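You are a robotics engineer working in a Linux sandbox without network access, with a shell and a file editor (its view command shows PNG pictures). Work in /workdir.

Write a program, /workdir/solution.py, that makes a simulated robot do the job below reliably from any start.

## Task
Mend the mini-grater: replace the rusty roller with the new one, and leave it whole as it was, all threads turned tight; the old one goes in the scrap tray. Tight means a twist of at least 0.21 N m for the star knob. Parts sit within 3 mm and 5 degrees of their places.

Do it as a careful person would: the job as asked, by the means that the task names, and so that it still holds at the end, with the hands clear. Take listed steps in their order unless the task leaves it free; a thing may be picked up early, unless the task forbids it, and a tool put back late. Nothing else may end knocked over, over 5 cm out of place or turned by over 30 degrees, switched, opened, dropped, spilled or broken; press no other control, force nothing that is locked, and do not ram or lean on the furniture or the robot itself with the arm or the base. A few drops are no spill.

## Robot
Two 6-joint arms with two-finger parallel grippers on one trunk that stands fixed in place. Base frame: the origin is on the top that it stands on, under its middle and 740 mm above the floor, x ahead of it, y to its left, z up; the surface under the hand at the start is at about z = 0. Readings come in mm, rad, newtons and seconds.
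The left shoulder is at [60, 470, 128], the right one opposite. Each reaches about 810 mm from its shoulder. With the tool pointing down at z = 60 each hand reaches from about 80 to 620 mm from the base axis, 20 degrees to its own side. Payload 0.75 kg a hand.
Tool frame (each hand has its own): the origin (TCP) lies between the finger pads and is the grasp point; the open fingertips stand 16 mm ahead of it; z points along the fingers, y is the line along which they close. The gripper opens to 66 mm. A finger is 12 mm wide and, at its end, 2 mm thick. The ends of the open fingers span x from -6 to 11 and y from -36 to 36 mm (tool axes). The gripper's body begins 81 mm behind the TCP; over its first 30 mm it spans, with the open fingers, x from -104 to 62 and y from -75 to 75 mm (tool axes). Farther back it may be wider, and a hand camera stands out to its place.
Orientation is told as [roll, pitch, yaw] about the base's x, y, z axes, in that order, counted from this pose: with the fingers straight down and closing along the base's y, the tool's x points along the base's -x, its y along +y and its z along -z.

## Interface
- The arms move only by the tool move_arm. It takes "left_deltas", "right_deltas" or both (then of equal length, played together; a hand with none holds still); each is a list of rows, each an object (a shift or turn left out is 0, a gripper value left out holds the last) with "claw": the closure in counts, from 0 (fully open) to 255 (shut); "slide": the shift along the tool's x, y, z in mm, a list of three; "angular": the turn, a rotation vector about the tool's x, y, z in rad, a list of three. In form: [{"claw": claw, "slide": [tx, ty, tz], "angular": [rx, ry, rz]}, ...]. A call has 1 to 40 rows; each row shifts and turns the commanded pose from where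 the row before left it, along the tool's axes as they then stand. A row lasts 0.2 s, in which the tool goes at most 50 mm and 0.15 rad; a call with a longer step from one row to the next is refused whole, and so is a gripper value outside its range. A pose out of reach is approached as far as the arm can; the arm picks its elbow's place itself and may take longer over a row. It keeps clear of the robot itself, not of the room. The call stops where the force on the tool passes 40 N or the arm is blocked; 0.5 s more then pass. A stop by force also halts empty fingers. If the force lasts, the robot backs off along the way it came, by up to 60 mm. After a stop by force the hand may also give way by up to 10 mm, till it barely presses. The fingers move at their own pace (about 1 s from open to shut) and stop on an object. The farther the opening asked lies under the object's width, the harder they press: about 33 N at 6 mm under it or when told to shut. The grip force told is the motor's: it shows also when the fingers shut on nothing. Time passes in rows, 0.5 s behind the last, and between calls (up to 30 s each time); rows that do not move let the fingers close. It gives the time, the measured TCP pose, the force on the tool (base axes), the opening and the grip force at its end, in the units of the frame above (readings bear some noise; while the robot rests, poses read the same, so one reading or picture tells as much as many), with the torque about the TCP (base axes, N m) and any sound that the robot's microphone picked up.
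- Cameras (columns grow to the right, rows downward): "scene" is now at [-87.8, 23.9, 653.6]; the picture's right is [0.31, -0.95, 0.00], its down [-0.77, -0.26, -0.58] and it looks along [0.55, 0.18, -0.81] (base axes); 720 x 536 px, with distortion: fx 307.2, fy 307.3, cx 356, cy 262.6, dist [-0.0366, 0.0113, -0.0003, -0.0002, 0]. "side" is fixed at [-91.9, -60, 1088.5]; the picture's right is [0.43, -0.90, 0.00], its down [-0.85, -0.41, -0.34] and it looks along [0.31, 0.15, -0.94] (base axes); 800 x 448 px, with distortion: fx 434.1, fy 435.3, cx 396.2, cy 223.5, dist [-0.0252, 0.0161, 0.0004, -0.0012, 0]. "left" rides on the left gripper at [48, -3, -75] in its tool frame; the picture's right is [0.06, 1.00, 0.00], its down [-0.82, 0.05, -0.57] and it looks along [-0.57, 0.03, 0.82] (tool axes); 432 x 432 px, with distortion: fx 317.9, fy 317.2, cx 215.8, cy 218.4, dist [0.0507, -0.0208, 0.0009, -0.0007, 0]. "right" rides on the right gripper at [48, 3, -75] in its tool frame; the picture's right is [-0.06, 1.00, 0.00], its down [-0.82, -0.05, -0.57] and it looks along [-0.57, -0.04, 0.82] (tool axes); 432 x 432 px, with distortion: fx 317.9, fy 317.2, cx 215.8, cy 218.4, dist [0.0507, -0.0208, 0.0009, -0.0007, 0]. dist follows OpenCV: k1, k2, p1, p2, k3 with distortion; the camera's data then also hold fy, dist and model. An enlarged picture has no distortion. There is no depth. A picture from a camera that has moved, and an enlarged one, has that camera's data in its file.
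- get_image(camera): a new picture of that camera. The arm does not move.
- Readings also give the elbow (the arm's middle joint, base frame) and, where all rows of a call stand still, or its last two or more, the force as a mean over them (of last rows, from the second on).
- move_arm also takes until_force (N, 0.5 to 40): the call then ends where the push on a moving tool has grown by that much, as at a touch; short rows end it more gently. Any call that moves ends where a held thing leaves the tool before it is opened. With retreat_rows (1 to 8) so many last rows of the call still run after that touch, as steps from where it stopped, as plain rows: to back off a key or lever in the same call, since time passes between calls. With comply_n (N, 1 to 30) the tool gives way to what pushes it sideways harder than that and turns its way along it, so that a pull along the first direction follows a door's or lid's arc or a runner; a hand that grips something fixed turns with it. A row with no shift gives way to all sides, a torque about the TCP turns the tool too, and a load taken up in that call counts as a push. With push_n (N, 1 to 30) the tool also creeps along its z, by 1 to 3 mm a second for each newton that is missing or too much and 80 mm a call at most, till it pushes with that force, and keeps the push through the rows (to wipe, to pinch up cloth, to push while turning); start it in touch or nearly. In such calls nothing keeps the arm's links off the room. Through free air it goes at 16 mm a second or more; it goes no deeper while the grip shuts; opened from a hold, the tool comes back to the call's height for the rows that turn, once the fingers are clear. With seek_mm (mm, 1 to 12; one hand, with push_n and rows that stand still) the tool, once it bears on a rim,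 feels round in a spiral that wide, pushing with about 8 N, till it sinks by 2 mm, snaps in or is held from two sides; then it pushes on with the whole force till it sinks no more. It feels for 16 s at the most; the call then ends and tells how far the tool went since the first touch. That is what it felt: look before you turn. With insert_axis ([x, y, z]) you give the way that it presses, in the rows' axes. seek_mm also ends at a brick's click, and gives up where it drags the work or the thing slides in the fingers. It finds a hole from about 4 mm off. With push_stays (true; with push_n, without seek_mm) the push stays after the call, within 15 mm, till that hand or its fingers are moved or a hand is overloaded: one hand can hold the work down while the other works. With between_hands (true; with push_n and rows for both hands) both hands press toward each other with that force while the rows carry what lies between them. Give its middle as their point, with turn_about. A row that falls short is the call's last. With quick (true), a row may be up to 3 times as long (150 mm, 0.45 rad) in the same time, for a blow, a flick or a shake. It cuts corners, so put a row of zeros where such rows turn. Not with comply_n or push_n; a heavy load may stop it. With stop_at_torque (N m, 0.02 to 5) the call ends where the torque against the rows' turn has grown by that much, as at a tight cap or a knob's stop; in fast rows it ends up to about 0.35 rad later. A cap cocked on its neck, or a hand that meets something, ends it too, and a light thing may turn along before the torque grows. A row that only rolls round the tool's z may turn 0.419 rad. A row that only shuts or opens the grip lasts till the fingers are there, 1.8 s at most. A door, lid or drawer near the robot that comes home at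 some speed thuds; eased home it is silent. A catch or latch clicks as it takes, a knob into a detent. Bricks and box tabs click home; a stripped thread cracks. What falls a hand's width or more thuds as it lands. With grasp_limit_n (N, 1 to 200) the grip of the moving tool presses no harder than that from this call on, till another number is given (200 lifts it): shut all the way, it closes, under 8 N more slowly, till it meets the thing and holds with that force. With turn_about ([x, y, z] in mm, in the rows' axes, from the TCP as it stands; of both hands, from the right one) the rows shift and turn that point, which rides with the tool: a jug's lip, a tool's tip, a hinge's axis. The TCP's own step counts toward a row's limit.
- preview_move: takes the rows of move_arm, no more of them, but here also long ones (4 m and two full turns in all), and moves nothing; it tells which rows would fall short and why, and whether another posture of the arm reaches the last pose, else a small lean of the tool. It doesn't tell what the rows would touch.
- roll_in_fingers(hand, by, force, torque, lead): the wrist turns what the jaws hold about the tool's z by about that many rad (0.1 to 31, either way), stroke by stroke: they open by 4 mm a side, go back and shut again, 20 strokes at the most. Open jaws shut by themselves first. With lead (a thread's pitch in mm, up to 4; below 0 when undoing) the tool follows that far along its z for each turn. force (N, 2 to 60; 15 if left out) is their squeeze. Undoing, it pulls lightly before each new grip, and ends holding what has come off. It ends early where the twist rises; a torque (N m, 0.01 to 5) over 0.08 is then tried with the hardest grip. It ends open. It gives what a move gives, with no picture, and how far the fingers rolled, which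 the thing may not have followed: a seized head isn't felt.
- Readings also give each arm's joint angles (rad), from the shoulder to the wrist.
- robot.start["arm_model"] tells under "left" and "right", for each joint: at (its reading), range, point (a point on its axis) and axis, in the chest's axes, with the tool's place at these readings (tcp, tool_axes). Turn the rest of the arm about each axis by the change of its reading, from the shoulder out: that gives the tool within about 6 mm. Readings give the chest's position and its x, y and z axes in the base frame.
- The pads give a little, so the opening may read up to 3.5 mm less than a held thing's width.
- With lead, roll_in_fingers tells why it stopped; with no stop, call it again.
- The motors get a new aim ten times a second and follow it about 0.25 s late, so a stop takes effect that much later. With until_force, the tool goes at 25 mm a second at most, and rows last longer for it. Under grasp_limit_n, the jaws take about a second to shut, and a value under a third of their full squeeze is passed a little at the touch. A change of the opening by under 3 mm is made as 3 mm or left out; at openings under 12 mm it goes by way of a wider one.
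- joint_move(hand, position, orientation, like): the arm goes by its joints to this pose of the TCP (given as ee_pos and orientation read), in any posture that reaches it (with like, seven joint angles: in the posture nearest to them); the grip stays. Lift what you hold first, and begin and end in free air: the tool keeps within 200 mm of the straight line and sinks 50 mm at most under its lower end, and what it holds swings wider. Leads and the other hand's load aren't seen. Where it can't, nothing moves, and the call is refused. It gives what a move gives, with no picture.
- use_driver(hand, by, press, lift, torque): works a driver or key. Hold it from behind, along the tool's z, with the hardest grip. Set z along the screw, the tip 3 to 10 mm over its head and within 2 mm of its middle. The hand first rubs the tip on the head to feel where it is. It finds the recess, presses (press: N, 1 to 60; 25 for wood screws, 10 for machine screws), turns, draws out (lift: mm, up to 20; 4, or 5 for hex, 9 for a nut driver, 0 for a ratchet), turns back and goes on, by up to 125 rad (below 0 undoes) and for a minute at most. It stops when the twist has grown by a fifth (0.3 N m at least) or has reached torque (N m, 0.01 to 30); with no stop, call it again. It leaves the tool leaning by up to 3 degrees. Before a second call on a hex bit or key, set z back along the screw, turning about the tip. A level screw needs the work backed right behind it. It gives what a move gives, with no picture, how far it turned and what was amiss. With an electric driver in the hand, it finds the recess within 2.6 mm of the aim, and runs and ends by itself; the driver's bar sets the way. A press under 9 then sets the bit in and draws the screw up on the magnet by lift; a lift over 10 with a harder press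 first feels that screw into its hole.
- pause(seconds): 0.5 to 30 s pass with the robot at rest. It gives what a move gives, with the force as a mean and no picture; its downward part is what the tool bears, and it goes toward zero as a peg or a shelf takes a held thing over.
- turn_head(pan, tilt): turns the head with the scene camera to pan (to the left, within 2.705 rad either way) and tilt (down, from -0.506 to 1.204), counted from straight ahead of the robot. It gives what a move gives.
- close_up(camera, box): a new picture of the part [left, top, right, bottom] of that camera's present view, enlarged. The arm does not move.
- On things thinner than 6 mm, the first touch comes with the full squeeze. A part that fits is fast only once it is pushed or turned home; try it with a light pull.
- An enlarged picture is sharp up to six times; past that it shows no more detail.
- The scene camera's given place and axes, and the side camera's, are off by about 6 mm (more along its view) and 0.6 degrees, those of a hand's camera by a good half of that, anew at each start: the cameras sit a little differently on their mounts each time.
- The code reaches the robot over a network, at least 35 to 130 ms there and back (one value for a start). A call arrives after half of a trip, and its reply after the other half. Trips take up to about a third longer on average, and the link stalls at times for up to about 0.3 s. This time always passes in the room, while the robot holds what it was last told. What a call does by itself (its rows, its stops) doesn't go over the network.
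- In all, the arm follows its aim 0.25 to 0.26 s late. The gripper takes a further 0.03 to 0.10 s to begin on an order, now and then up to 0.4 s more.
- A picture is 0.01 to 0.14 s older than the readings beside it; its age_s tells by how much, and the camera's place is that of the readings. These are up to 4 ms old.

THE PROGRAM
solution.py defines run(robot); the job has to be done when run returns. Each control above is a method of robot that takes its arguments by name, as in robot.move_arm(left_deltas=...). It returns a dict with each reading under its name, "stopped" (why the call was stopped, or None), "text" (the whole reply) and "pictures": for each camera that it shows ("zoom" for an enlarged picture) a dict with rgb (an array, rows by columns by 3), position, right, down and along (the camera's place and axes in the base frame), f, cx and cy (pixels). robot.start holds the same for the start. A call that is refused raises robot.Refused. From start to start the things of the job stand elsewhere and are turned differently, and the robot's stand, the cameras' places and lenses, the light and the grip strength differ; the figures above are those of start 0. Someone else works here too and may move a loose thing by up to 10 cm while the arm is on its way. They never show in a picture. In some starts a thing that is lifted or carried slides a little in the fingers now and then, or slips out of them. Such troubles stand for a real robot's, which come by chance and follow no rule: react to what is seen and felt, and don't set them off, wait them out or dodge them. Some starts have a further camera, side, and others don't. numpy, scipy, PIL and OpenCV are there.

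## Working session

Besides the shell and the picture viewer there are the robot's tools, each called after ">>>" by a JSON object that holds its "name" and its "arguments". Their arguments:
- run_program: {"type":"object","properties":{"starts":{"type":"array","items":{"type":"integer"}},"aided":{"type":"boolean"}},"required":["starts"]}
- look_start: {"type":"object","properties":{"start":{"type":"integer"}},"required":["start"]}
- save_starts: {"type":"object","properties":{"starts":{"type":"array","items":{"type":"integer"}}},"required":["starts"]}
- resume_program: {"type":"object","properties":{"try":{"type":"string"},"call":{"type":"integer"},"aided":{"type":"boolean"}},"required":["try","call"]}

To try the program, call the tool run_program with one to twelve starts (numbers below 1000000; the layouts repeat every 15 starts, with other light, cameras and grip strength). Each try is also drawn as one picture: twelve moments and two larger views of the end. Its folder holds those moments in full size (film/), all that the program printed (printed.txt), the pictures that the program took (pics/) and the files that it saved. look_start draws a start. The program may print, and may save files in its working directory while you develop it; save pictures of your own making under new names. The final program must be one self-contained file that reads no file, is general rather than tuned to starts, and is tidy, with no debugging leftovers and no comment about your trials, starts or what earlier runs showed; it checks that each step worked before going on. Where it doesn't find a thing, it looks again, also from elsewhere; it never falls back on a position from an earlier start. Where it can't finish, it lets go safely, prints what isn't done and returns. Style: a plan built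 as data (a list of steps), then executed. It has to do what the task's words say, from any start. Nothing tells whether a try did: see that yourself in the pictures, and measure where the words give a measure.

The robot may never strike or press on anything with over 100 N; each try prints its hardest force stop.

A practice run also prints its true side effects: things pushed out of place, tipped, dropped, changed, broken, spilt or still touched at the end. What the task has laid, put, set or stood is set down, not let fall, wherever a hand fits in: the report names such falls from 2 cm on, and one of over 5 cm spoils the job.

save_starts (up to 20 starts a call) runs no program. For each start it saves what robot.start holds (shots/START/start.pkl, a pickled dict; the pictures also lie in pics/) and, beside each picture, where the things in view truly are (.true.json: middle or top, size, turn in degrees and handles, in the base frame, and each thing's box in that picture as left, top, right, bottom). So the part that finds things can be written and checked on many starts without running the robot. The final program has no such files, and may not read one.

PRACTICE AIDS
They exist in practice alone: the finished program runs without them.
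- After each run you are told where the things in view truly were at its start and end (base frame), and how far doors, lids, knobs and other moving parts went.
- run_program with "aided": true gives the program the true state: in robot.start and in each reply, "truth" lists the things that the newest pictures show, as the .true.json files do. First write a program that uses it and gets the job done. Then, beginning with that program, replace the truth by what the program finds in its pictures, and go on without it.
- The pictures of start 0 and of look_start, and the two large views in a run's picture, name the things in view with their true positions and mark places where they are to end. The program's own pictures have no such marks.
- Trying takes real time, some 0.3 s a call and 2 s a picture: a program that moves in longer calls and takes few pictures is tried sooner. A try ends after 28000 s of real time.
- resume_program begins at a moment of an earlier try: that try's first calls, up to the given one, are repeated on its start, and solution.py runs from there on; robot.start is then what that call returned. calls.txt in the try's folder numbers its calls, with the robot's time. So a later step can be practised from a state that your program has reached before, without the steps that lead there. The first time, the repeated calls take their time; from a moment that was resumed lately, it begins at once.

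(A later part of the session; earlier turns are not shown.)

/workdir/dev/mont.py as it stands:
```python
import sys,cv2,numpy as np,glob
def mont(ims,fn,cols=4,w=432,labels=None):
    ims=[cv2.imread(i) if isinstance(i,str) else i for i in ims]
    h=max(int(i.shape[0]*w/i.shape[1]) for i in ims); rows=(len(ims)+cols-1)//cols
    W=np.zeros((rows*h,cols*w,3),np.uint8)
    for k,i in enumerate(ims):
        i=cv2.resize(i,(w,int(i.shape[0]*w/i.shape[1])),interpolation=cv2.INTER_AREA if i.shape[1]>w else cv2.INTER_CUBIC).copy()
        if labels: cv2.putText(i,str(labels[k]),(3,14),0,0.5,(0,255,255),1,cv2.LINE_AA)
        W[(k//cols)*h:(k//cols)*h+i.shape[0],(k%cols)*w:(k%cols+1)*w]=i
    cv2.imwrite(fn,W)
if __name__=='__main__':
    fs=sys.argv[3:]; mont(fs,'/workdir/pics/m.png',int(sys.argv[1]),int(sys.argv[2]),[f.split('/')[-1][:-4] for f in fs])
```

```bash
cd /workdir; cat dev/c_shapes.py dev/d_arm.py
```

```text
# ---------------------------------------------------------------- the things (mm; x ahead, y along the grater)

BOARD = 12.0          # top of the work board
BOARD_HALF = 170, 430  # half its depth and width
STUD = 88.0           # the studs stand this far to either side of the grater's middle
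SEAT = 81.0           # the clamp lies on the pillars at this height
TIP = 16.0            # the fingertips stand this far ahead of the TCP
TIP_X = 3.7           # and their middle this far along the tool's x


def finger_shape(width):
    shape = Shape(1.0)
    for side in (1, -1):
        def at(x, y, z):
            return x + TIP_X, side * (width / 2 + y), z
        shape.line(at(5, 0, TIP), at(-5, 0, TIP - 0.25))
        shape.line(at(-5, 0, TIP - 0.25), at(-18.3, 3.7, -20))
        shape.line(at(5, 1, TIP), at(11.4, 19, -20))
    return shape


def finger_screen(width):
    shape = Shape()
    for side in (1, -1):
        corners = [(5, 0, TIP), (-5, 0, TIP), (5, 1, TIP), (-5, 1, TIP), (17, 37, -55), (17, 6, -55), (-31, 7, -55), (-31, 37, -55)]
        shape.hull([(x + TIP_X, side * (width / 2 + y), z) for x, y, z in corners], grow=1.2)
        shape.hull([(x, side * (width / 2 + y), z) for x in (-20, 24) for y in (5, 40) for z in (-45, -80)], grow=1.2)
    return shape


def gripper_bulk(width):
    shape = Shape(2.5)
    for side in (1, -1):
        tip = [(x + TIP_X, side * (width / 2 + y), TIP) for x, y in ((5, 0), (5, 1.5), (-5, 1.5), (-5, 0))]
        root = [(x + TIP_X, side * (width / 2 + y), -55) for x, y in ((17, 6), (17, 37), (-31, 37), (-31, 7))]
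        shape.outline(tip)
        for a, b in zip(tip, root):
            shape.line(a, b)
    shape.rectangle((31, 66), (-22, 22), -63)
    for y in (25, 50, 75):
        shape.rectangle((-104, 62), (-y, y), -81)
    return np.vstack([shape.bulk(), shape.points[np.isclose(shape.points[:, 2], TIP)]])


def frame_shape():
    shape = Shape(3)
    shape.rounded((-50.1, 134.6), (-115, 115), (17.5, 25.6), 2.5)
    for side in (1, -1):
        shape.rounded((-23.7, 23.7), sorted((side * 41.3, side * 99.9)), (21, 71.5), 2)
        shape.block((-23.7, 23.7), sorted((side * 55.1, side * 99.9)), (68.5, SEAT), "top sides")
        shape.cylinder((0, side * STUD, 0), 2, (SEAT, 107), 4.15, "barrel")
        for way in (1, -1):
            cheek = [(way * x, z) for x, z in ((23.7, 68.5), (23.7, SEAT), (8.9, SEAT), (6.3, 77.4), (6.3, 68.5))]
            shape.hull([(x, side * y, z) for x, z in cheek for y in (41.3, 55.1)])
            shape.outline([(x, side * 41.3, z) for x, z in cheek])
            for x, z in cheek[:4]:
                shape.line((x, side * 41.3, z), (x, side * 55.1, z))
    chute = [(-47.8, -40.2, 29.9), (16.8, -40.2, 45.2), (16.8, 40.2, 45.2), (-47.8, 40.2, 29.9)]
    shape.outline(chute)
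    shape.hull(chute + [(x, y, z - 1) for x, y, z in chute])
    motor = (94.5, 0, 60.6)
    shape.cylinder(motor, 1, (-64.2, 34.2), 34)
    shape.cylinder(motor, 1, (-82, -70), 34.6)
    shape.cylinder(motor, 1, (-88, 40), 28, "")
    shape.rectangle((81.6, 108.2), (-40.2, 10.3), 95.1)
    shape.rounded((15, 119), (40.7, 59.4), (20, 72.7), 4)
    shape.cylinder((12.5, 0, 51.4), 1, (31.3, 41), 9.7, "first barrel")
    return shape


def clamp_shape():
    shape = Shape(2.5)
    for side in (1, -1):
        shape.block((-28, 28), sorted((side * 40, side * 102)), (0.5, 10), "")
        shape.block(sorted((side * 23.5, side * 28)), (-41, 41), (0.5, 10), "")
        shape.ring((0, side * STUD, 10), 2, 4.35)
        for x in (-28, 28):
            shape.line((x, side * 102, 0.5), (x, side * 102, 10))
    for z in (0.5, 10):
        shape.rectangle((-28, 28), (-102, 102), z)
        shape.rectangle((-23.5, 23.5), (-40, 40), z)
    return shape


def hopper_shape():
    shape = Shape(2.5)
    for side in (1, -1):
        shape.block((-26, 26), sorted((side * 42, side * 102)), (0, 2), "")
        shape.block(sorted((side * 23.3, side * 26)), (-42.3, 42.3), (0, 75), "")
        shape.block((-26, 26), sorted((side * 39.8, side * 42.3)), (0, 75), "")
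        shape.ring((0, side * STUD, 2), 2, 4.5)
        shape.line((-26, side * 102, 2), (26, side * 102, 2))
        for x in (-26, 26):
            shape.line((x, side * 42.3, 2), (x, side * 102, 2))
            shape.line((x, side * 42.3, 2), (x, side * 42.3, 75))
    shape.rectangle((-26, 26), (-42.3, 42.3), 75)
    for z in (0, 75):
        shape.rectangle((-23.3, 23.3), (-39.8, 39.8), z)
    return shape


def knob_shape():
    def star(angles, z, inset=0.0):
        radius = 15.3 + 1.05 * np.cos(6 * angles) - inset
        return np.column_stack([radius * np.cos(angles), radius * np.sin(angles), np.full(len(angles), z)])

    shape = Shape(1.2)
    angles = np.arange(72) * 5 * DEG
    for z in (8.4, 21):
        shape.add(star(angles, z), star(angles + 0.01, z) - star(angles - 0.01, z), "star")
    shape.outline([(4.75 * np.cos(a), 4.75 * np.sin(a), 21) for a in angles[::12]])
    shape.cylinder((0, 0, 0), 2, (8.4, 21), 14.2, "")
    shape.cylinder((0, 0, 0), 2, (0, 8.4), 8.1, "first")
    for lobe in angles[:36:12]:
        shape.hull(np.vstack([star(lobe + np.array([-8, 8, 172, 188]) * DEG, z, 0.2) for z in (8.4, 21)]))
    return shape


def roller_shape():
    shape = Shape(2)
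    shape.cylinder((0, 0, 0), 1, (-37.4, 28.65), 21.25)
    shape.cylinder((0, 0, 0), 1, (28.65, 39), 16, "last")
    shape.cylinder((0, 0, 0), 1, (-53, 53), 5.8)
    return shape


def tray_shape():
    shape = Shape(3)
    corners = [(34, 63.5), (-34, 63.5), (-34, -63.5), (34, -63.5)]
    shape.outline([(x + 10 * np.cos(a), y + 10 * np.sin(a), 25) for k, (x, y) in enumerate(corners) for a in (k + np.arange(4) / 3) * np.pi / 2])
    for side in (1, -1):
        shape.block(sorted((side * 40, side * 44)), (-66, 66), (0, 24), "")
        shape.block((-36, 36), sorted((side * 69.5, side * 73.5)), (0, 24), "")
    return shape


def rest_shape():
    shape = Shape(3)
    shape.block((-28, 28), (-60, 60), (0, 5.5))
    for x in (-10, 10):
        for y in (-47, 47):
            shape.block((x - 3.5, x + 3.5), (y - 3.5, y + 3.5), (5.5, 34), "top sides")
    return shape


def board_shape():
    shape = Shape(8)
    shape.rectangle(*[(-half, half) for half in BOARD_HALF], 0)
    return shape

# ---------------------------------------------------------------- an arm

class Trouble(Exception):
    """A step did not work out."""


DOWNWARD = np.diag([-1.0, 1.0, -1.0])
JOINTS = [0, 1, 3, 4, 5, 6]
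OPEN = 66.0
SUBSETS = [[joint for k, joint in enumerate((0, 2, 3, 4, 5)) if bits >> k & 1] for bits in range(1, 32)]


def tool(position, yaw, lean=0.0):
    """Fingers down; at yaw 0 the camera is on the robot's side; a lean tips the wrist toward the camera."""
    return pose(position, rot([0, 0, yaw]) @ DOWNWARD @ rot([0, -lean, 0]))


def claw(width):
    return int(np.clip(round(255 * (1 - width / OPEN)), 0, 255))


class Chain:
    """Kinematics of one arm."""

    def __init__(self, start, name):
        model = start["arm_model"][name]
        chest = pose(start["chest position"], Rotation.from_matrix(np.array(start["chest axes"]).T).as_matrix())
        self.at, self.range = np.array(model["at"])[JOINTS], np.array(model["range"])[JOINTS]
        self.points = apply(chest, np.array(model["point"])[JOINTS])
        self.axes = unit(np.array(model["axis"])[JOINTS] @ chest[:3, :3].T)
        self.tcp = chest @ pose(model["tcp"], Rotation.from_matrix(np.array(model["tool_axes"]).T).as_matrix())
        self.shoulder = self.points[1]

    def forward(self, q):
        T, axes, points = np.eye(4), [], []
        for axis, point, angle in zip(self.axes, self.points, q - self.at):
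            axes.append(T[:3, :3] @ axis)
            points.append(apply(T, point))
            turn = rot(axis * angle)
            T = T @ pose(point - turn @ point, turn)
        T = T @ self.tcp
        return T, np.vstack([np.cross(axes, T[:3, 3] - np.array(points)).T, np.array(axes).T])

    def solve(self, T, q=None):
        """Joint angles for T near q, or in the usual elbow-up posture; None if there are none."""
        if q is None:
            out = T[:3, 3] - self.shoulder
            q = np.array([self.axes[0, 2] * np.arctan2(out[1], out[0]), 0.1, 1.3, 0.0, 1.7, 0.0])
            here, jacobian = self.forward(q)
            q[5] = wrap(heading(T, 1) - heading(here, 1)) * np.sign(jacobian[5, 5])
        q = np.array(q, float)
        for _ in range(40):
            here, jacobian = self.forward(q)
            step = np.linalg.lstsq(jacobian, gap(T, here), rcond=None)[0]
            q += step * min(1.0, 0.3 / max(np.abs(step).max(), 1e-12))
            if np.abs(step).max() < 1e-6:
                return q
        return None

    def reaches(self, T, margin=0.1):
        q = self.solve(T)
        return q is not None and q[2] > 0.42 + margin and np.all(np.abs(q - self.range.mean(1)) < np.ptp(self.range, axis=1) / 2 - margin)


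class Hand:
    """One arm with its gripper and camera. Poses handed in and out are true ones, not the motors' readings."""

    FRICTION = np.array([2.5, 6, 7, 4, 3, 3]) * 1e-3

    def __init__(self, robot, name):
        self.robot, self.name, self.side = robot, name, 1 if name == "left" else -1
        self.chain = Chain(robot.start, name)
        self.load = self.busy = None
        self.take(robot.start)
        self.aim = self.read.copy()
        self.mount = np.eye(4)
        self.errors = np.zeros(9)
        self.covariance = np.diag(np.r_[np.full(6, 2.2 * DEG), 6, 6, 3] ** 2)
        self.sightings = []
        self.local = np.zeros(6), self.q
        self.lens = View(robot.start["pictures"][name])

    def take(self, reply):
        def get(key):
            return np.array(reply[f"{self.name}_{key}"], float)
        self.read = pose(get("ee_pos"), Rotation.from_euler("xyz", get("orientation")).as_matrix() @ DOWNWARD)
        angles = get("joint angles")[JOINTS]
        solved = self.chain.solve(self.read, angles)
        self.q = angles if solved is None else solved
        self.width, self.squeeze = float(get("width")), float(get("gripper_force"))
        self.force, self.moment = get("wrist_force"), get("moment")
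        self.stopped, self.text = reply["stopped"], reply["text"]

    # -- where the hand truly is

    def modelled(self, q, errors):
        return nudged(self.chain.forward(q + errors[:6])[0], errors[6:])

    def nearby(self, q):
        residual, there = self.local
        return residual * np.exp(-np.sum(((q - there) / [0.4, 0.4, 0.6, 0.6, 0.6, 3.0]) ** 2))

    @property
    def pose(self):
        return nudged(self.modelled(self.q, self.errors), self.nearby(self.q))

    @property
    def doubt(self):
        """Covariance of the hand's pose."""
        jacobian = np.hstack([self.chain.forward(self.q)[1], np.eye(6, 3)])
        return jacobian @ self.covariance @ jacobian.T + np.linalg.inv(spread(1.2, 1.2, 1.5, 0.4, 0.4, 0.4))

    def joints_for(self, T):
        q = self.chain.solve(T)
        for _ in range(2):
            if q is not None:
                q = self.chain.solve(nudged(T, -self.nearby(q - self.errors[:6]) - np.r_[self.errors[6:], 0, 0, 0]), q)
        if q is None:
            raise Trouble(f"the {self.name} arm does not reach {np.round(T[:3, 3])}")
        return q - self.errors[:6]

    def learn(self, seen, covariance):
        """Takes in a sighting of the hand's true pose: refits the joints' offsets and the arm's foot."""
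        play = np.linalg.inv(spread(0.8, 0.8, 1.0, 0.25, 0.25, 0.25))
        self.sightings = [s for s in self.sightings if np.abs(s[0] - self.q).max() > 0.05]
        self.sightings.append((self.q, seen, np.linalg.inv(covariance + play)))
        for _ in range(4):
            information = np.diag(1 / np.r_[np.full(6, 2.2 * DEG), 6, 6, 3] ** 2)
            pull = -information @ self.errors
            for q, T, weight in self.sightings:
                jacobian = np.hstack([self.chain.forward(q + self.errors[:6])[1], np.eye(6, 3)])
                miss = gap(T, self.modelled(q, self.errors))
                trust = 1.0 if len(self.sightings) < 3 else 1 / (1 + miss @ weight @ miss / 25)
                information += trust * jacobian.T @ weight @ jacobian
                pull += trust * jacobian.T @ weight @ miss
            self.covariance = np.linalg.inv(information)
            self.errors = self.errors + self.covariance @ pull
        self.local = play @ np.linalg.solve(play + covariance, gap(seen, self.modelled(self.q, self.errors))), self.q

    # -- moving

    def play(self, steps, **options):
        """Commands (pose as the motors count, opening or None) pairs, a row each unless that is too long."""
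        rows, aim = [], self.aim
        for T, width in steps:
            begin, way = aim, gap(T, aim)
            count = int(max(1, np.ceil(norm(way[:3]) / 45), np.ceil(norm(way[3:]) / (0.14 if norm(way[3:] @ T[:3, :2]) > 1e-6 else 0.41))))
            for k in range(1, count + 1):
                step, aim = inv(aim), nudged(begin, way * k / count)
                step = step @ aim
                rows.append(({"slide": step[:3, 3].tolist(), "angular": rotvec(step).tolist()}, aim))
                if width is not None:
                    rows[-1][0]["claw"] = claw(width)
        for first in range(0, len(rows), 40):
            batch = rows[first:first + 40]
            self.take(self.robot.move_arm(**{f"{self.name}_deltas": [row for row, _ in batch]}, **options))
            self.aim = self.read.copy() if self.stopped else batch[-1][1]
            if self.stopped:
                log("   stop:", self.stopped)
                break

    def aim_for(self, q, way):
        """The aim that brings the joints to q, each moving the given way (0: resting within its friction)."""
        lead = way * self.FRICTION
        lead[1] += (way[1] - 1) / 2 * max(0.0, self.radius(self.chain.forward(q)[0]) / 12000 - 0.006)
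        return self.chain.forward(q + lead)[0]

    def radius(self, T):
        return norm((T[:3, 3] - self.chain.shoulder)[:2])

    def line_to(self, q, pace):
        """Aims that lead the tool on a straight line to the pose of these joint angles."""
        shift = self.chain.forward(q)[0][:3, 3] - self.read[:3, 3]
        turns = np.abs(q - self.q)
        count = int(max(1, np.ceil(norm(shift) / pace), np.ceil(turns[:5].max() / 0.1), np.ceil(turns[5] / 0.14)))
        aims, last = [], self.q
        for share in np.arange(1, count + 1) / count:
            between = self.q + share * (q - self.q)
            here = self.chain.solve(pose(self.read[:3, 3] + share * shift, self.chain.forward(between)[0][:3, :3]), between)
            here = between if here is None else here
            aims.append(self.aim_for(here, np.clip((here - last) * count / 0.004, -1, 1)))
            last = here
        return aims

    def steer(self, aims, q, width=None, trust=0.5):
        """Plays aims that are meant to end at q; what is left over corrects the idea of where the aim lies."""
        self.play([(aim, width) for aim in aims])
        if self.stopped:
            raise Trouble(f"the {self.name} arm was stopped: {self.stopped}")
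        miss = gap(self.read, self.chain.forward(q)[0])
        if norm(miss[:3]) < 15:
            self.aim = nudged(self.aim, trust * miss)

    def go(self, T, pace=25.0, width=None, trust=0.5):
        q = self.joints_for(T)
        self.steer(self.line_to(q, pace), q, width, trust)

    def move(self, T, pace=25.0, width=None, within=6.0):
        """Goes to T through free air."""
        for _ in range(4):
            self.go(T, pace, width)
            if norm(gap(T, self.pose)[:3]) < within:
                return
        if norm(gap(T, self.pose)[:3]) > 12:
            raise Trouble(f"the {self.name} arm falls short of {np.round(T[:3, 3])}")

    def fingers(self, width):
        self.play([(self.aim, width)])

    def relax(self):
        """Takes the push out of the arm where it stands."""
        self.steer([self.aim_for(self.q, np.zeros(6))], self.q, trust=0)

    @property
    def push(self):
        """The upward force on the tool that the shoulder feels, its friction included."""
        swing = self.chain.forward(self.q)[1][:3, 1]
        return swing @ self.force / swing[2]

    def astray(self, T, point):
        """How far a point of the tool would miss its place at T if the shoulder alone made up the height.

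        Gives that step (x, y and three turns) and what each of the other joints does to it."""
        q = self.joints_for(T)
        there, jacobian = self.chain.forward(q)
        jacobian[:3] += np.cross(jacobian[3:].T, there[:3, :3] @ point).T
        jacobian -= np.outer(jacobian[:, 1], jacobian[2] / jacobian[2, 1])
        jacobian = jacobian[[0, 1, 3, 4, 5]]
        return jacobian @ (q - self.q), jacobian

    def line_up(self, T, point=(0, 0, 0), within=0.5, tries=20):
        """Sets all joints but the shoulder for T, so that sinking by the shoulder leads there."""
        scale = within * np.array([1, 1, 1.2 * DEG, 1.2 * DEG, 0.5 * DEG])
        for count in range(tries):
            miss, jacobian = self.astray(T, point)
            miss, jacobian = miss / scale, jacobian / scale[:, None]
            if max(norm(miss[:2]), norm(miss[2:4]), abs(miss[4])) < 1 + count / tries:
                log("   lined up in", count, miss * scale / [1, 1, DEG, DEG, DEG])
                return True
            options = []
            for joints in SUBSETS:
                step = np.zeros(6)
                step[joints] = np.linalg.lstsq(jacobian[:, joints], miss, rcond=None)[0]
                options.append((np.sum((miss - jacobian @ step) ** 2) + 0.25 * len(joints), step))
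            step = min(options, key=lambda option: option[0])[1]
            self.steer([self.aim_for(self.q + step, np.sign(step))], self.q + step)
        log("   not lined up", miss * scale / [1, 1, DEG, DEG, DEG])
        return False

    def hover(self, T, height):
        """The pose from which the shoulder alone lowers the tool by that height to T."""
        q = self.joints_for(T)
        q[1] -= height / self.radius(T)
        return nudged(self.modelled(q, self.errors), self.nearby(q))

    def sink(self, depth):
        """Lowers the tool by the shoulder alone, which leaves the other joints lined up."""
        q, way = self.q.copy(), np.eye(6)[1]
        shares = np.arange(1, np.ceil(depth / 3) + 1) / np.ceil(depth / 3)
        self.steer([self.aim_for(q + way * share * depth / self.radius(self.read), way) for share in shares], q, trust=0)

    def arrive(self, T, within=0.6):
        """Goes the last centimetres to T, slowly and closely."""
        for _ in range(3):
            self.go(T, pace=6)
            self.line_up(T, within=within)
            if abs(gap(T, self.pose)[2]) < 2:
                break

    def lower(self, T, beyond):
        """Goes straight down to T and at most that far beyond, till the tool bears on something; tells how far above T."""
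        height = gap(self.pose, T)[2]
        trail = []
        while height > -beyond - 8:
            height -= 6 if height > 4 else 4
            self.go(raised(T, height), pace=3, trust=0)
            left = gap(self.pose, T)[2]
            trail.append("%.1f,%.1f,%.1f|%d" % (*gap(self.pose, T)[:3], self.push))
            if self.push > 16 or left - height > 8:
                break
        log("   lower", *trail)
        self.relax()
        return gap(self.pose, T)[2]

    def draw(self, height, limit=24):
        """Lifts what the fingers hold straight up; gives up where it holds back harder than the limit."""
        start = self.pose
        trail = []
        for goal in np.arange(6, height + 14, 6):
            self.go(raised(start, goal), pace=3, trust=0)
            risen = gap(self.pose, start)[2]
            trail.append("%.1f,%.1f,%.1f|%d" % (*gap(self.pose, start)[:3], self.push))
            if risen > height or -self.push > limit or goal - risen > 11:
                break
        log("   draw", *trail)
        if risen < height:
            self.relax()
        return risen > height

    def twist_angle(self, q):
        return (self.q[5] - q[5]) * np.sign(self.chain.forward(q)[1][5, 5])

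    def twist(self, q, angles, width=None, **options):
        """Turns the wrist alone, through these angles (anticlockwise from above) from the posture q."""
        spin = np.eye(6)[5] * np.sign(self.chain.forward(q)[1][5, 5])
        way = spin * np.sign(angles[-1] - (self.q - q) @ spin)
        first = [] if width is None else [(self.aim, width)]
        self.play(first + [(self.aim_for(q + angle * spin, way), None) for angle in angles], **options)
        return (self.q - q) @ spin

    # -- looking

    def view(self, around=None):
        """A picture of the hand's camera, enlarged to the part that holds these points if any are given."""
        box = np.r_[0, 0, self.lens.size]
        if around is not None:
            self.lens.T = self.pose @ self.lens.in_hand
            pixels = self.lens.project(around)[0]
            half = np.clip(0.5 * np.ptp(pixels, axis=0).max() + 25, 60, self.lens.size.min() / 2)
            middle = np.clip((pixels.min(0) + pixels.max(0)) / 2, half, self.lens.size - half)
            box = np.r_[middle - half, middle + half]
        picture = self.robot.close_up(camera=self.name, box=[int(k) for k in box])["pictures"]["zoom"]
        view = View(picture)
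        view.in_hand = self.lens.in_hand = inv(self.mount) @ inv(self.read) @ view.told
        view.T = self.pose @ view.in_hand
        view.screens = [(finger_screen(self.width), self.pose)]
        keep("view", self, picture)
        return view

    def find_mount(self):
        """Finds how the camera sits on the gripper, from the fingers in its pictures."""
        fits, prior = [], spread(4, 4, 4, 0.35, 0.35, 0.35)
        for width in (30, 48, OPEN):
            self.play([(self.aim, width)] * 3)
            view = self.view()
            view.T, view.screens = inv(self.read) @ view.told, []
            fit = search(finger_shape(self.width), np.eye(4), [view], prior)
            if fit.score > 0.8:
                fits.append(fit)
        if len(fits) < 2:
            return False
        steps = np.array([gap(fit.T, np.eye(4)) for fit in fits])
        weights = [fit.information - prior * (1 - 1 / len(fits)) for fit in fits]
        self.mount = nudged(np.eye(4), np.linalg.solve(sum(weights), sum(w @ s for w, s in zip(weights, steps))))
        log(self.name, "mount", show6(gap(self.mount, np.eye(4))), [round(f.score, 2) for f in fits])
        return True

    def carried(self, T):
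        """How a step of the hand shifts, in the hand's belief, a thing that stands at T."""
        lever = np.eye(6)
        lever[:3, 3:] = np.cross(T[:3, 3] - self.pose[:3, 3], np.eye(3))
        return lever

    def take_bearings(self, shape, T, view):
        """Corrects the hand's pose by its view of a shape that is known to stand at T."""
        lever = self.carried(T)
        prior = np.linalg.inv(lever @ self.doubt @ lever.T)
        fit = search(shape, T, [view], prior)
        seen = T @ inv(fit.T) @ self.pose
        log("   bearings", self.name, self.pose[:3, 3], round(fit.score, 2), fit.count, show6(gap(seen, self.pose)))
        if fit.score < 0.55 or fit.count < 60:
            return False
        back = np.linalg.inv(lever)
        self.learn(seen, back @ np.linalg.inv(fit.information - 0.9 * prior) @ back.T)
        view.T = self.pose @ view.in_hand
        return True
```

```bash
cd /workdir; cat dev/e_cell.py dev/y1.py dev/dbg.py dev/lib.py dev/t10.py
```

```text
# ---------------------------------------------------------------- what stands on the table

class Thing:
    """Something on the table. T is its pose as last seen; foot is how far its origin lies above what it rests on."""

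    def __init__(self, name, shape, foot=0.0):
        self.name, self.shape, self.foot, self.bulk = name, shape, foot, shape.bulk()
        self.T = None


class Part(Thing):
    """A part of the grater.

    seat: its origin in the grater; entry: how far above that it meets the grater; hold: the TCP's height above its
    origin; width: the opening at which it is gripped; yaws, leans, shifts: the ways in which the tool may take it."""

    def __init__(self, name, shape, seat, entry, hold, width, opening, yaws=(-90, 90), leans=(0,), shifts=(0,), foot=0.0):
        super().__init__(name, shape, foot)
        self.seat, self.entry, self.hold, self.width, self.opening = flat(seat), entry, hold, width, opening
        self.grips = [inv(tool([0, y, hold], yaw * DEG, lean * DEG)) for y in shifts for lean in leans for yaw in yaws]
        self.mounted, self.grip = True, None


THREAD = 7.0          # a knob rises this far before it leaves its thread
STROKE = 60 * DEG     # from one hollow of a knob to the next
APPROACH = 36.0       # the hand looks from this far above where it grips


def parts():
    knob = dict(shape=knob_shape(), entry=15, hold=21, width=31.3, opening=46, yaws=range(0, 360, 60))
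    roller = dict(shape=roller_shape(), seat=(0, -0.3, 74), entry=14, hold=9, width=41.3, opening=54,
                  leans=range(-24, 25, 6), shifts=(-18, -3, 12), foot=21.25)
    return [Part("left knob", seat=(0, STUD, 93), **knob),
            Part("right knob", seat=(0, -STUD, 93), **knob),
            Part("hopper", hopper_shape(), (0, 0, SEAT + 10), entry=17, hold=66, width=51.5, opening=OPEN),
            Part("clamp", clamp_shape(), (0, 0, SEAT), entry=27, hold=15.3, width=55.4, opening=OPEN),
            Part("rusty roller", **roller),
            Part("new roller", **roller)]


class Relief:
    """How high the things stand over each spot of the table."""

    CELL, CORNER, SIZE = 3.0, np.array([-150.0, -800.0]), (320, 534)

    def __init__(self, things):
        heights = np.full(self.SIZE, -100, np.float32)
        for thing in things:
            points = apply(thing.T, thing.bulk)
            low, high = self.cells(points.min(0) - 5), self.cells(points.max(0) + 5)
            grid = np.mgrid[low[0]:high[0] + 1, low[1]:high[1] + 1].reshape(2, -1).T
            above = np.column_stack([grid * self.CELL + self.CORNER, np.full(len(grid), 400.0)])
            entry = thing.shape.entry(apply(inv(thing.T), above), np.tile(-400 * thing.T[2, :3], (len(grid), 1)))
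            np.maximum.at(heights, tuple(grid.T), 400 * (1 - np.minimum(entry, 1.25)))
            np.maximum.at(heights, tuple(self.cells(points).T), points[:, 2])
        self.widened = {0: heights}

    def cells(self, points):
        return np.clip(np.round((points[..., :2] - self.CORNER) / self.CELL).astype(int), 0, np.array(self.SIZE) - 1)

    def headroom(self, points, margin):
        """How far the points stay above all that stands within the margin of them."""
        if margin not in self.widened:
            disc = cv2.getStructuringElement(cv2.MORPH_ELLIPSE, (2 * round(margin / self.CELL) + 1,) * 2)
            self.widened[margin] = cv2.dilate(self.widened[0], disc)
        return float((points[:, 2] - self.widened[margin][tuple(self.cells(points).T)]).min())

    def clearance(self, points):
        """How far the points stay clear of the things, up to 36 mm; below 0 where they meet one."""
        for margin in (36, 30, 24, 18, 12, 9, 6, 3, 0):
            if self.headroom(points, margin) > min(margin, 10):
                return margin
        return -10


class Cell:
    """The robot and what it knows of the table."""

    def __init__(self, robot):
        self.robot = robot
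        self.hands = [Hand(robot, "left"), Hand(robot, "right")]
        self.frame = Thing("grater", frame_shape(), -BOARD)
        self.tray, self.rest = Thing("tray", tray_shape()), Thing("rest", rest_shape())
        self.board = Thing("board", board_shape())
        self.parts = {part.name: part for part in parts()}
        self.parts["new roller"].mounted = False

    def things(self, without=()):
        """All that is known to stand on the table or on the grater."""
        for part in self.parts.values():
            if part.mounted and self.frame.T is not None:
                part.T = self.frame.T @ part.seat
        held = [hand.load for hand in self.hands]
        return [thing for thing in (self.frame, self.tray, self.rest, *self.parts.values())
                if thing.T is not None and thing not in held and thing not in without]

    def assembly(self):
        """The grater with what is mounted on it; the knobs may be turned any way, and only hide what is behind."""
        shape = Shape().join(self.frame.shape)
        for part in self.parts.values():
            if part.mounted and "knob" not in part.name:
                shape.join(part.shape, part.seat)
        return shape

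    # -- getting about

    def home(self, hand):
        return tool([300, hand.side * 330, 280], -hand.side * 30 * DEG)

    def travel(self, hand, T, width=None):
        """Takes the hand to T: straight up, across as low as the things allow, and straight down."""
        for other in self.hands:
            if other is not hand and norm(gap(other.pose, self.home(other))[:3]) > 30 and hand.busy is not other:
                other.busy = hand
                self.travel(other, self.home(other))
                other.busy = None
        relief, start = Relief(self.things()), hand.pose
        points = gripper_bulk(max(hand.width, width or 0))
        if hand.load:
            points = np.vstack([points, apply(hand.load.grip, hand.load.bulk)])
        first, last = hand.q, hand.joints_for(T)
        shares = np.linspace(0, 1, 2 + int(norm(gap(T, start)[:2]) / 10 + np.abs(last - first).max() / 0.1))
        path = [pose(start[:3, 3] + s * gap(T, start)[:3], hand.modelled(first + s * (last - first), hand.errors)[:3, :3]) for s in shares]
        lifts = np.array([max(0.0, 14 - relief.headroom(apply(P, points), 15)) for P in path])
        if len(path) <= 3:
            lifts[:] = 0
        corners, k = [0], 0
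        while k < len(path) - 1:
            k = max(j for j in range(k + 1, len(path))
                    if np.all(lifts[k:j + 1] < np.interp(shares[k:j + 1], shares[[k, j]], lifts[[k, j]]) + 3))
            corners.append(k)
        stops = [raised(path[k], lifts[k]) for k in corners if lifts[k] > 2]
        log("   travel", hand.name, start[:3, 3], *[P[:3, 3] for P in stops], T[:3, 3])
        for P in stops + [T]:
            hand.move(P, width=width)

    # -- seeing with the hands' cameras

    def view(self, hand, subject=(), around=None):
        """A picture of the hand's camera, in which all but the subject is known to stand in the way."""
        view = hand.view(around)
        view.screens += [(thing.shape, thing.T) for thing in self.things(subject)]
        if hand.load and hand.load not in subject:
            view.screens.append((hand.load.shape, hand.pose @ hand.load.grip))
        return view

    def take_bearings(self, hand):
        subject = [self.frame] + [part for part in self.parts.values() if part.mounted and "knob" not in part.name]
        return hand.take_bearings(self.assembly(), self.frame.T, self.view(hand, subject))

    def sight(self, hand, thing, off=4.0, turned=4.0):
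        """Looks for a thing near its last pose; gives the fit if it is there."""
        view = self.view(hand, [thing], apply(thing.T, thing.bulk))
        fit = search(thing.shape, thing.T, [view], spread(off, off, 2, 1.5, 1.5, turned))
        log("   sight", thing.name, round(fit.score, 2), fit.count, show6(gap(fit.T, thing.T)))
        return fit if fit.score > 0.55 and fit.count > 30 else None

    def check_grip(self, hand):
        """Makes sure that the part is still between the fingers, and measures how it sits there."""
        part = hand.load
        if abs(hand.width - part.width) > 4:
            raise Trouble(f"the {part.name} is not in the fingers")
        T = hand.pose @ part.grip
        round_ = "knob" in part.name
        play = np.linalg.inv(spread(2.5, 0.6, 2.5, 2 if round_ else 0.6, 3, 20 if round_ else 0.5))
        lever = hand.carried(T) @ np.kron(np.eye(2), hand.pose[:3, :3])
        view = self.view(hand, [part], apply(T, part.bulk))
        fit = search(part.shape, T, [view], np.linalg.inv(lever @ play @ lever.T))
        log("   grip", part.name, hand.width, round(fit.score, 2), fit.count, show6(gap(inv(hand.pose) @ fit.T, part.grip)))
        if fit.score < 0.5:
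            raise Trouble(f"the {part.name} is not seen in the fingers")
        part.grip = inv(hand.pose) @ fit.T
def survey(cell):
    st=cell.robot.start; rng=np.random.default_rng(1)
    for h in cell.hands: h.move(cell.home(h))
    c=truth(st,'steel hopper')[0]['centre']; G=flat([c[0],c[1],0]); off=np.r_[rng.normal(size=2)*2,0]
    cell.frame.T=nudged(G,off); cell.board.T=nudged(G@flat([70,0,12]),off); cell.tray.T=nudged(G@flat([-20,270,12]),off*2); cell.rest.T=nudged(G@flat([0,-250,12]),-off)
    r=truth(st,'new roller')[0]; cell.parts['new roller'].T=nudged(flat(r['centre'],(r['yaw']+90)*DEG),-off)
    cell.things()
PLAN=[(survey,),(calibrate,),(take_off,'left knob'),(take_off,'right knob'),(take_off,'hopper'),(take_off,'clamp'),(scrap,'rusty roller'),
      (put_on,'new roller'),(put_on,'clamp'),(put_on,'hopper'),(put_on,'left knob'),(screw_tight,'left knob'),(put_on,'right knob'),(screw_tight,'right knob'),(clear_away,)]
def run(robot):
    robot=Proxy(robot); s=restore(robot) or dict(cell=Cell(robot),i=0)
    for step in PLAN[s['i']:]:
        try: step[0](s['cell'],*step[1:])
        except Trouble as t: log('TROUBLE',t); break
        s['i']+=1; checkpoint(s,step[0].__name__+str(step[1:]))



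import pickle,glob,os
np.set_printoptions(precision=2,suppress=True,linewidth=170)
def show6(v): return np.round(np.r_[v[:3],v[3:]/DEG],2)
def log(*a): print(*a,flush=True)
_n=[0]; NOTE={}; LAST={}
def truth(r,name):
    t=r['truth']; t=t['things'] if isinstance(t,dict) else t
    return [x for x in t if x['name']==name and 'centre' in x]
def keep(kind,hand,picture):
    _n[0]+=1
    d=dict(pic=picture,note=dict(NOTE),kind=kind,truth=LAST.get('reply',{}).get('truth'),call=LAST.get('n'))
    if hand is not None: d.update(h=hand.name,read=hand.read,pose=hand.pose,mount=hand.mount,w=hand.width,q=hand.q)
    pickle.dump(d,open('v%03d.pkl'%_n[0],'wb'))
    cv2.imwrite('v%03d.jpg'%_n[0],np.ascontiguousarray(picture['rgb'][...,::-1]),[1,92])
class Proxy:
    def __init__(s,r): s._r=r; s.start=r.start; s.Refused=r.Refused; LAST['n']=0; LAST['reply']=r.start
    def __getattr__(s,k):
        f=getattr(s._r,k)
        def g(**a):
            r=f(**a); LAST['n']+=1; LAST['reply']=r
            if 'left_ee_pos' in r: LAST['moved']=r; LAST['m']=LAST['n']
            return r
        return g
class _P(pickle.Pickler):
    def persistent_id(s,o):
        if isinstance(o,Proxy): return ('robot',)
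        if (isinstance(o,type) or type(o).__name__=='function') and globals().get(getattr(o,'__name__',None)) is o and o.__module__==Proxy.__module__: return ('g',o.__name__)
class _U(pickle.Unpickler):
    def persistent_load(s,p): return s.robot if p[0]=='robot' else globals()[p[1]]
def _key(r): return '%.1f_%s'%(r['time_s'],'_'.join('%.1f'%v for v in list(r['left_ee_pos'])+list(r['right_ee_pos'])))
def checkpoint(state,label):
    os.makedirs('/workdir/ckpt',exist_ok=True)
    r=LAST.get('moved',{}); log('== call',LAST.get('m'),'t',r.get('time_s'),'v',_n[0],label)
    if 'left_ee_pos' in r:
        with open('/workdir/ckpt/%s.pkl'%_key(r),'wb') as f: _P(f).dump((state,LAST['m']))
def restore(robot):
    if robot.start['time_s']<=0: return None
    num=lambda k: np.array([float(x) for x in k.split('_')])
    best=min(glob.glob('/workdir/ckpt/*.pkl'),key=lambda f:(round(float(np.abs((num(os.path.basename(f)[:-4])-num(_key(robot.start)))*[5,1,1,1,1,1,1]).sum()),2),-os.path.getmtime(f)))
    log('restore',best,_key(robot.start))
    with open(best,'rb') as f:
        u=_U(f); u.robot=robot; state,LAST['n']=u.load(); return state
# dev helper: loads the parts of the program into one namespace
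import glob,json,pickle,sys,os
for _f in sorted(glob.glob('/workdir/dev/[a-h]_*.py')): exec(compile(open(_f).read(),_f,'exec'))
sys.path.insert(0,'/workdir/dev')
from mont import mont
np.set_printoptions(precision=2,suppress=True,linewidth=170)
def load(fn):
    d=json.load(open(fn[:-4]+'.json')); d['rgb']=cv2.imread(fn)[...,::-1].copy(); return d
def draw(view,items,scale=1,im=None):
    if im is None: im=cv2.resize(view.rgb[...,::-1],None,fx=scale,fy=scale,interpolation=cv2.INTER_CUBIC).copy()
    for k,(shape,T) in enumerate(items):
        p,t,_=view.visible(shape,T)
        if not len(p): continue
        for u in view.project(apply(T,p))[0]:
            cv2.circle(im,tuple(np.round(((u+.5)*scale-.5)*16).astype(int).tolist()),14,[(255,0,255),(0,255,255),(255,255,0),(0,0,255)][k%4],-1,cv2.LINE_AA,4)
    return im
def show6(v): return np.round(np.r_[v[:3],v[3:]/DEG],2)
def edge_report(items,width=2.0,minn=15,thr=0.12):
    """items: (view, shape, T). Solves a shift per tagged edge."""
    acc={}
    for view,shape,T in items:
        p,t,tags=view.visible(shape,T)
        if len(p)<3: continue
        px,n,rate=view.across(apply(T,p),t@T[:3,:3].T); rate=rate@T[:3,:3]
        off,st=view.crossings(px,n,int(2.5*width+1)); w=st**2*np.exp(-.5*(off/width)**2)
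        k=w.argmax(1); i=np.arange(len(p)); miss=off[i,k]; tr=w[i,k]/(w[i,k]+.08)
        for j,tag in enumerate(tags):
            if tag[0]=='line': J=np.r_[rate[j],0]
            elif tag[0]=='ring': J=np.r_[rate[j],rate[j]@unit(p[j]-tag[1])]
            elif tag[0]=='barrel':
                ax=unit(np.subtract(tag[2],tag[1])); o=p[j]-tag[1]; J=np.r_[rate[j],rate[j]@unit(o-ax*(o@ax))]
            else: J=np.r_[rate[j],rate[j]@unit(p[j]*[1,1,0])]
            acc.setdefault(tag,[]).append(np.r_[J,miss[j],tr[j]])
    for tag,a in acc.items():
        a=np.array(a)
        if len(a)<minn: continue
        J,m,w=a[:,:4],a[:,4],a[:,5].copy()
        for _ in range(4):
            H=J.T*w@J+np.eye(4)*4; d=np.linalg.solve(H,J.T*w@m); w=a[:,5]/(1+((m-J@d)/0.7)**2)
        if abs(d).max()>thr or w.mean()<0.3: print(tag[0],*[np.round(x,1) if not np.isscalar(x) else x for x in tag[1:]],'n',len(a),'w %.2f'%w.mean(),'d',d)
def log(*a): print(*a)
def keep(*a): pass
def loadv(fn):
    d=pickle.load(open(fn,'rb')); v=View(d['pic']); v.d=d
    if 'h' in d:
        v.in_hand=inv(d['mount'])@inv(d['read'])@v.told; v.T=d['pose']@v.in_hand; v.screens=[(finger_screen(d['w']),d['pose'])]
    return v
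import sys; sys.path.insert(0,'/workdir/dev')
from lib import *
import time
class R: pass
def truthof(n):
    d={}
    for t in json.load(open(f'/workdir/shots/{n}/pics/000_scene.true.json'))['things']:
        if 'centre' in t: d[t['name']]=t
    return d
def mkcell(n):
    r=R(); r.start=pickle.load(open(f'/workdir/shots/{n}/start.pkl','rb')); cell=Cell(r); t=truthof(n)
    c=t['steel hopper']['centre']; G=flat([c[0],c[1],0])
    cell.frame.T=G; cell.board.T=G@flat([70,0,12]); cell.tray.T=G@flat([-20,270,12]); cell.rest.T=G@flat([0,-250,12])
    x=t['new roller']; cell.parts['new roller'].T=flat(x['centre'],(x['yaw']+90)*DEG); cell.things(); return cell
if __name__=='__main__':
  for n in range(15):
    cell=mkcell(n); G=cell.frame.T; out=[]; t0=time.time()
    for name in ('left knob','right knob','hopper','clamp'):
        p=cell.parts[name]
        if 'knob' in name: h=nearest_hand(cell,p.T); T=knob_pose(cell,h,p,0); p.grip=inv(T)@p.T
        else: h,p.grip=choose_grip(cell,p); T=p.T@inv(p.grip)
        h.q=h.joints_for(T); h.load=p; p.mounted=False
        S=choose_spot(cell,h,p); p.T=S; h.load=None
        room=Relief(cell.things([p])); out.append('%s %d,%d,%d r%d/%d'%(h.name[0],*gap(S,G)[:2],heading(S)/DEG if 'knob' not in name else 0,room.clearance(apply(S,p.bulk)),room.clearance(apply(S@inv(p.grip),gripper_bulk(p.opening)))))
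    for name,tg in (('rusty roller',raised(cell.tray.T,25)),('new roller',G@flat([0,0,74]))):
        p=cell.parts[name]; h,g=choose_grip(cell,p,tg); T=p.T@inv(g); U=tg@inv(g)
        out.append('%s lean%d yaw%d room%d ease%.2f'%(h.name[0],np.arcsin(T[2,0])/DEG,heading(U,1)/DEG-90,Relief(cell.things([p])).clearance(apply(T,gripper_bulk(p.opening))),min(ease(h,T,66),ease(h,U,66)))); p.mounted=False; p.T=tg
    print(n,G[1,3],' | '.join(out),'%.0fs'%(time.time()-t0))
```

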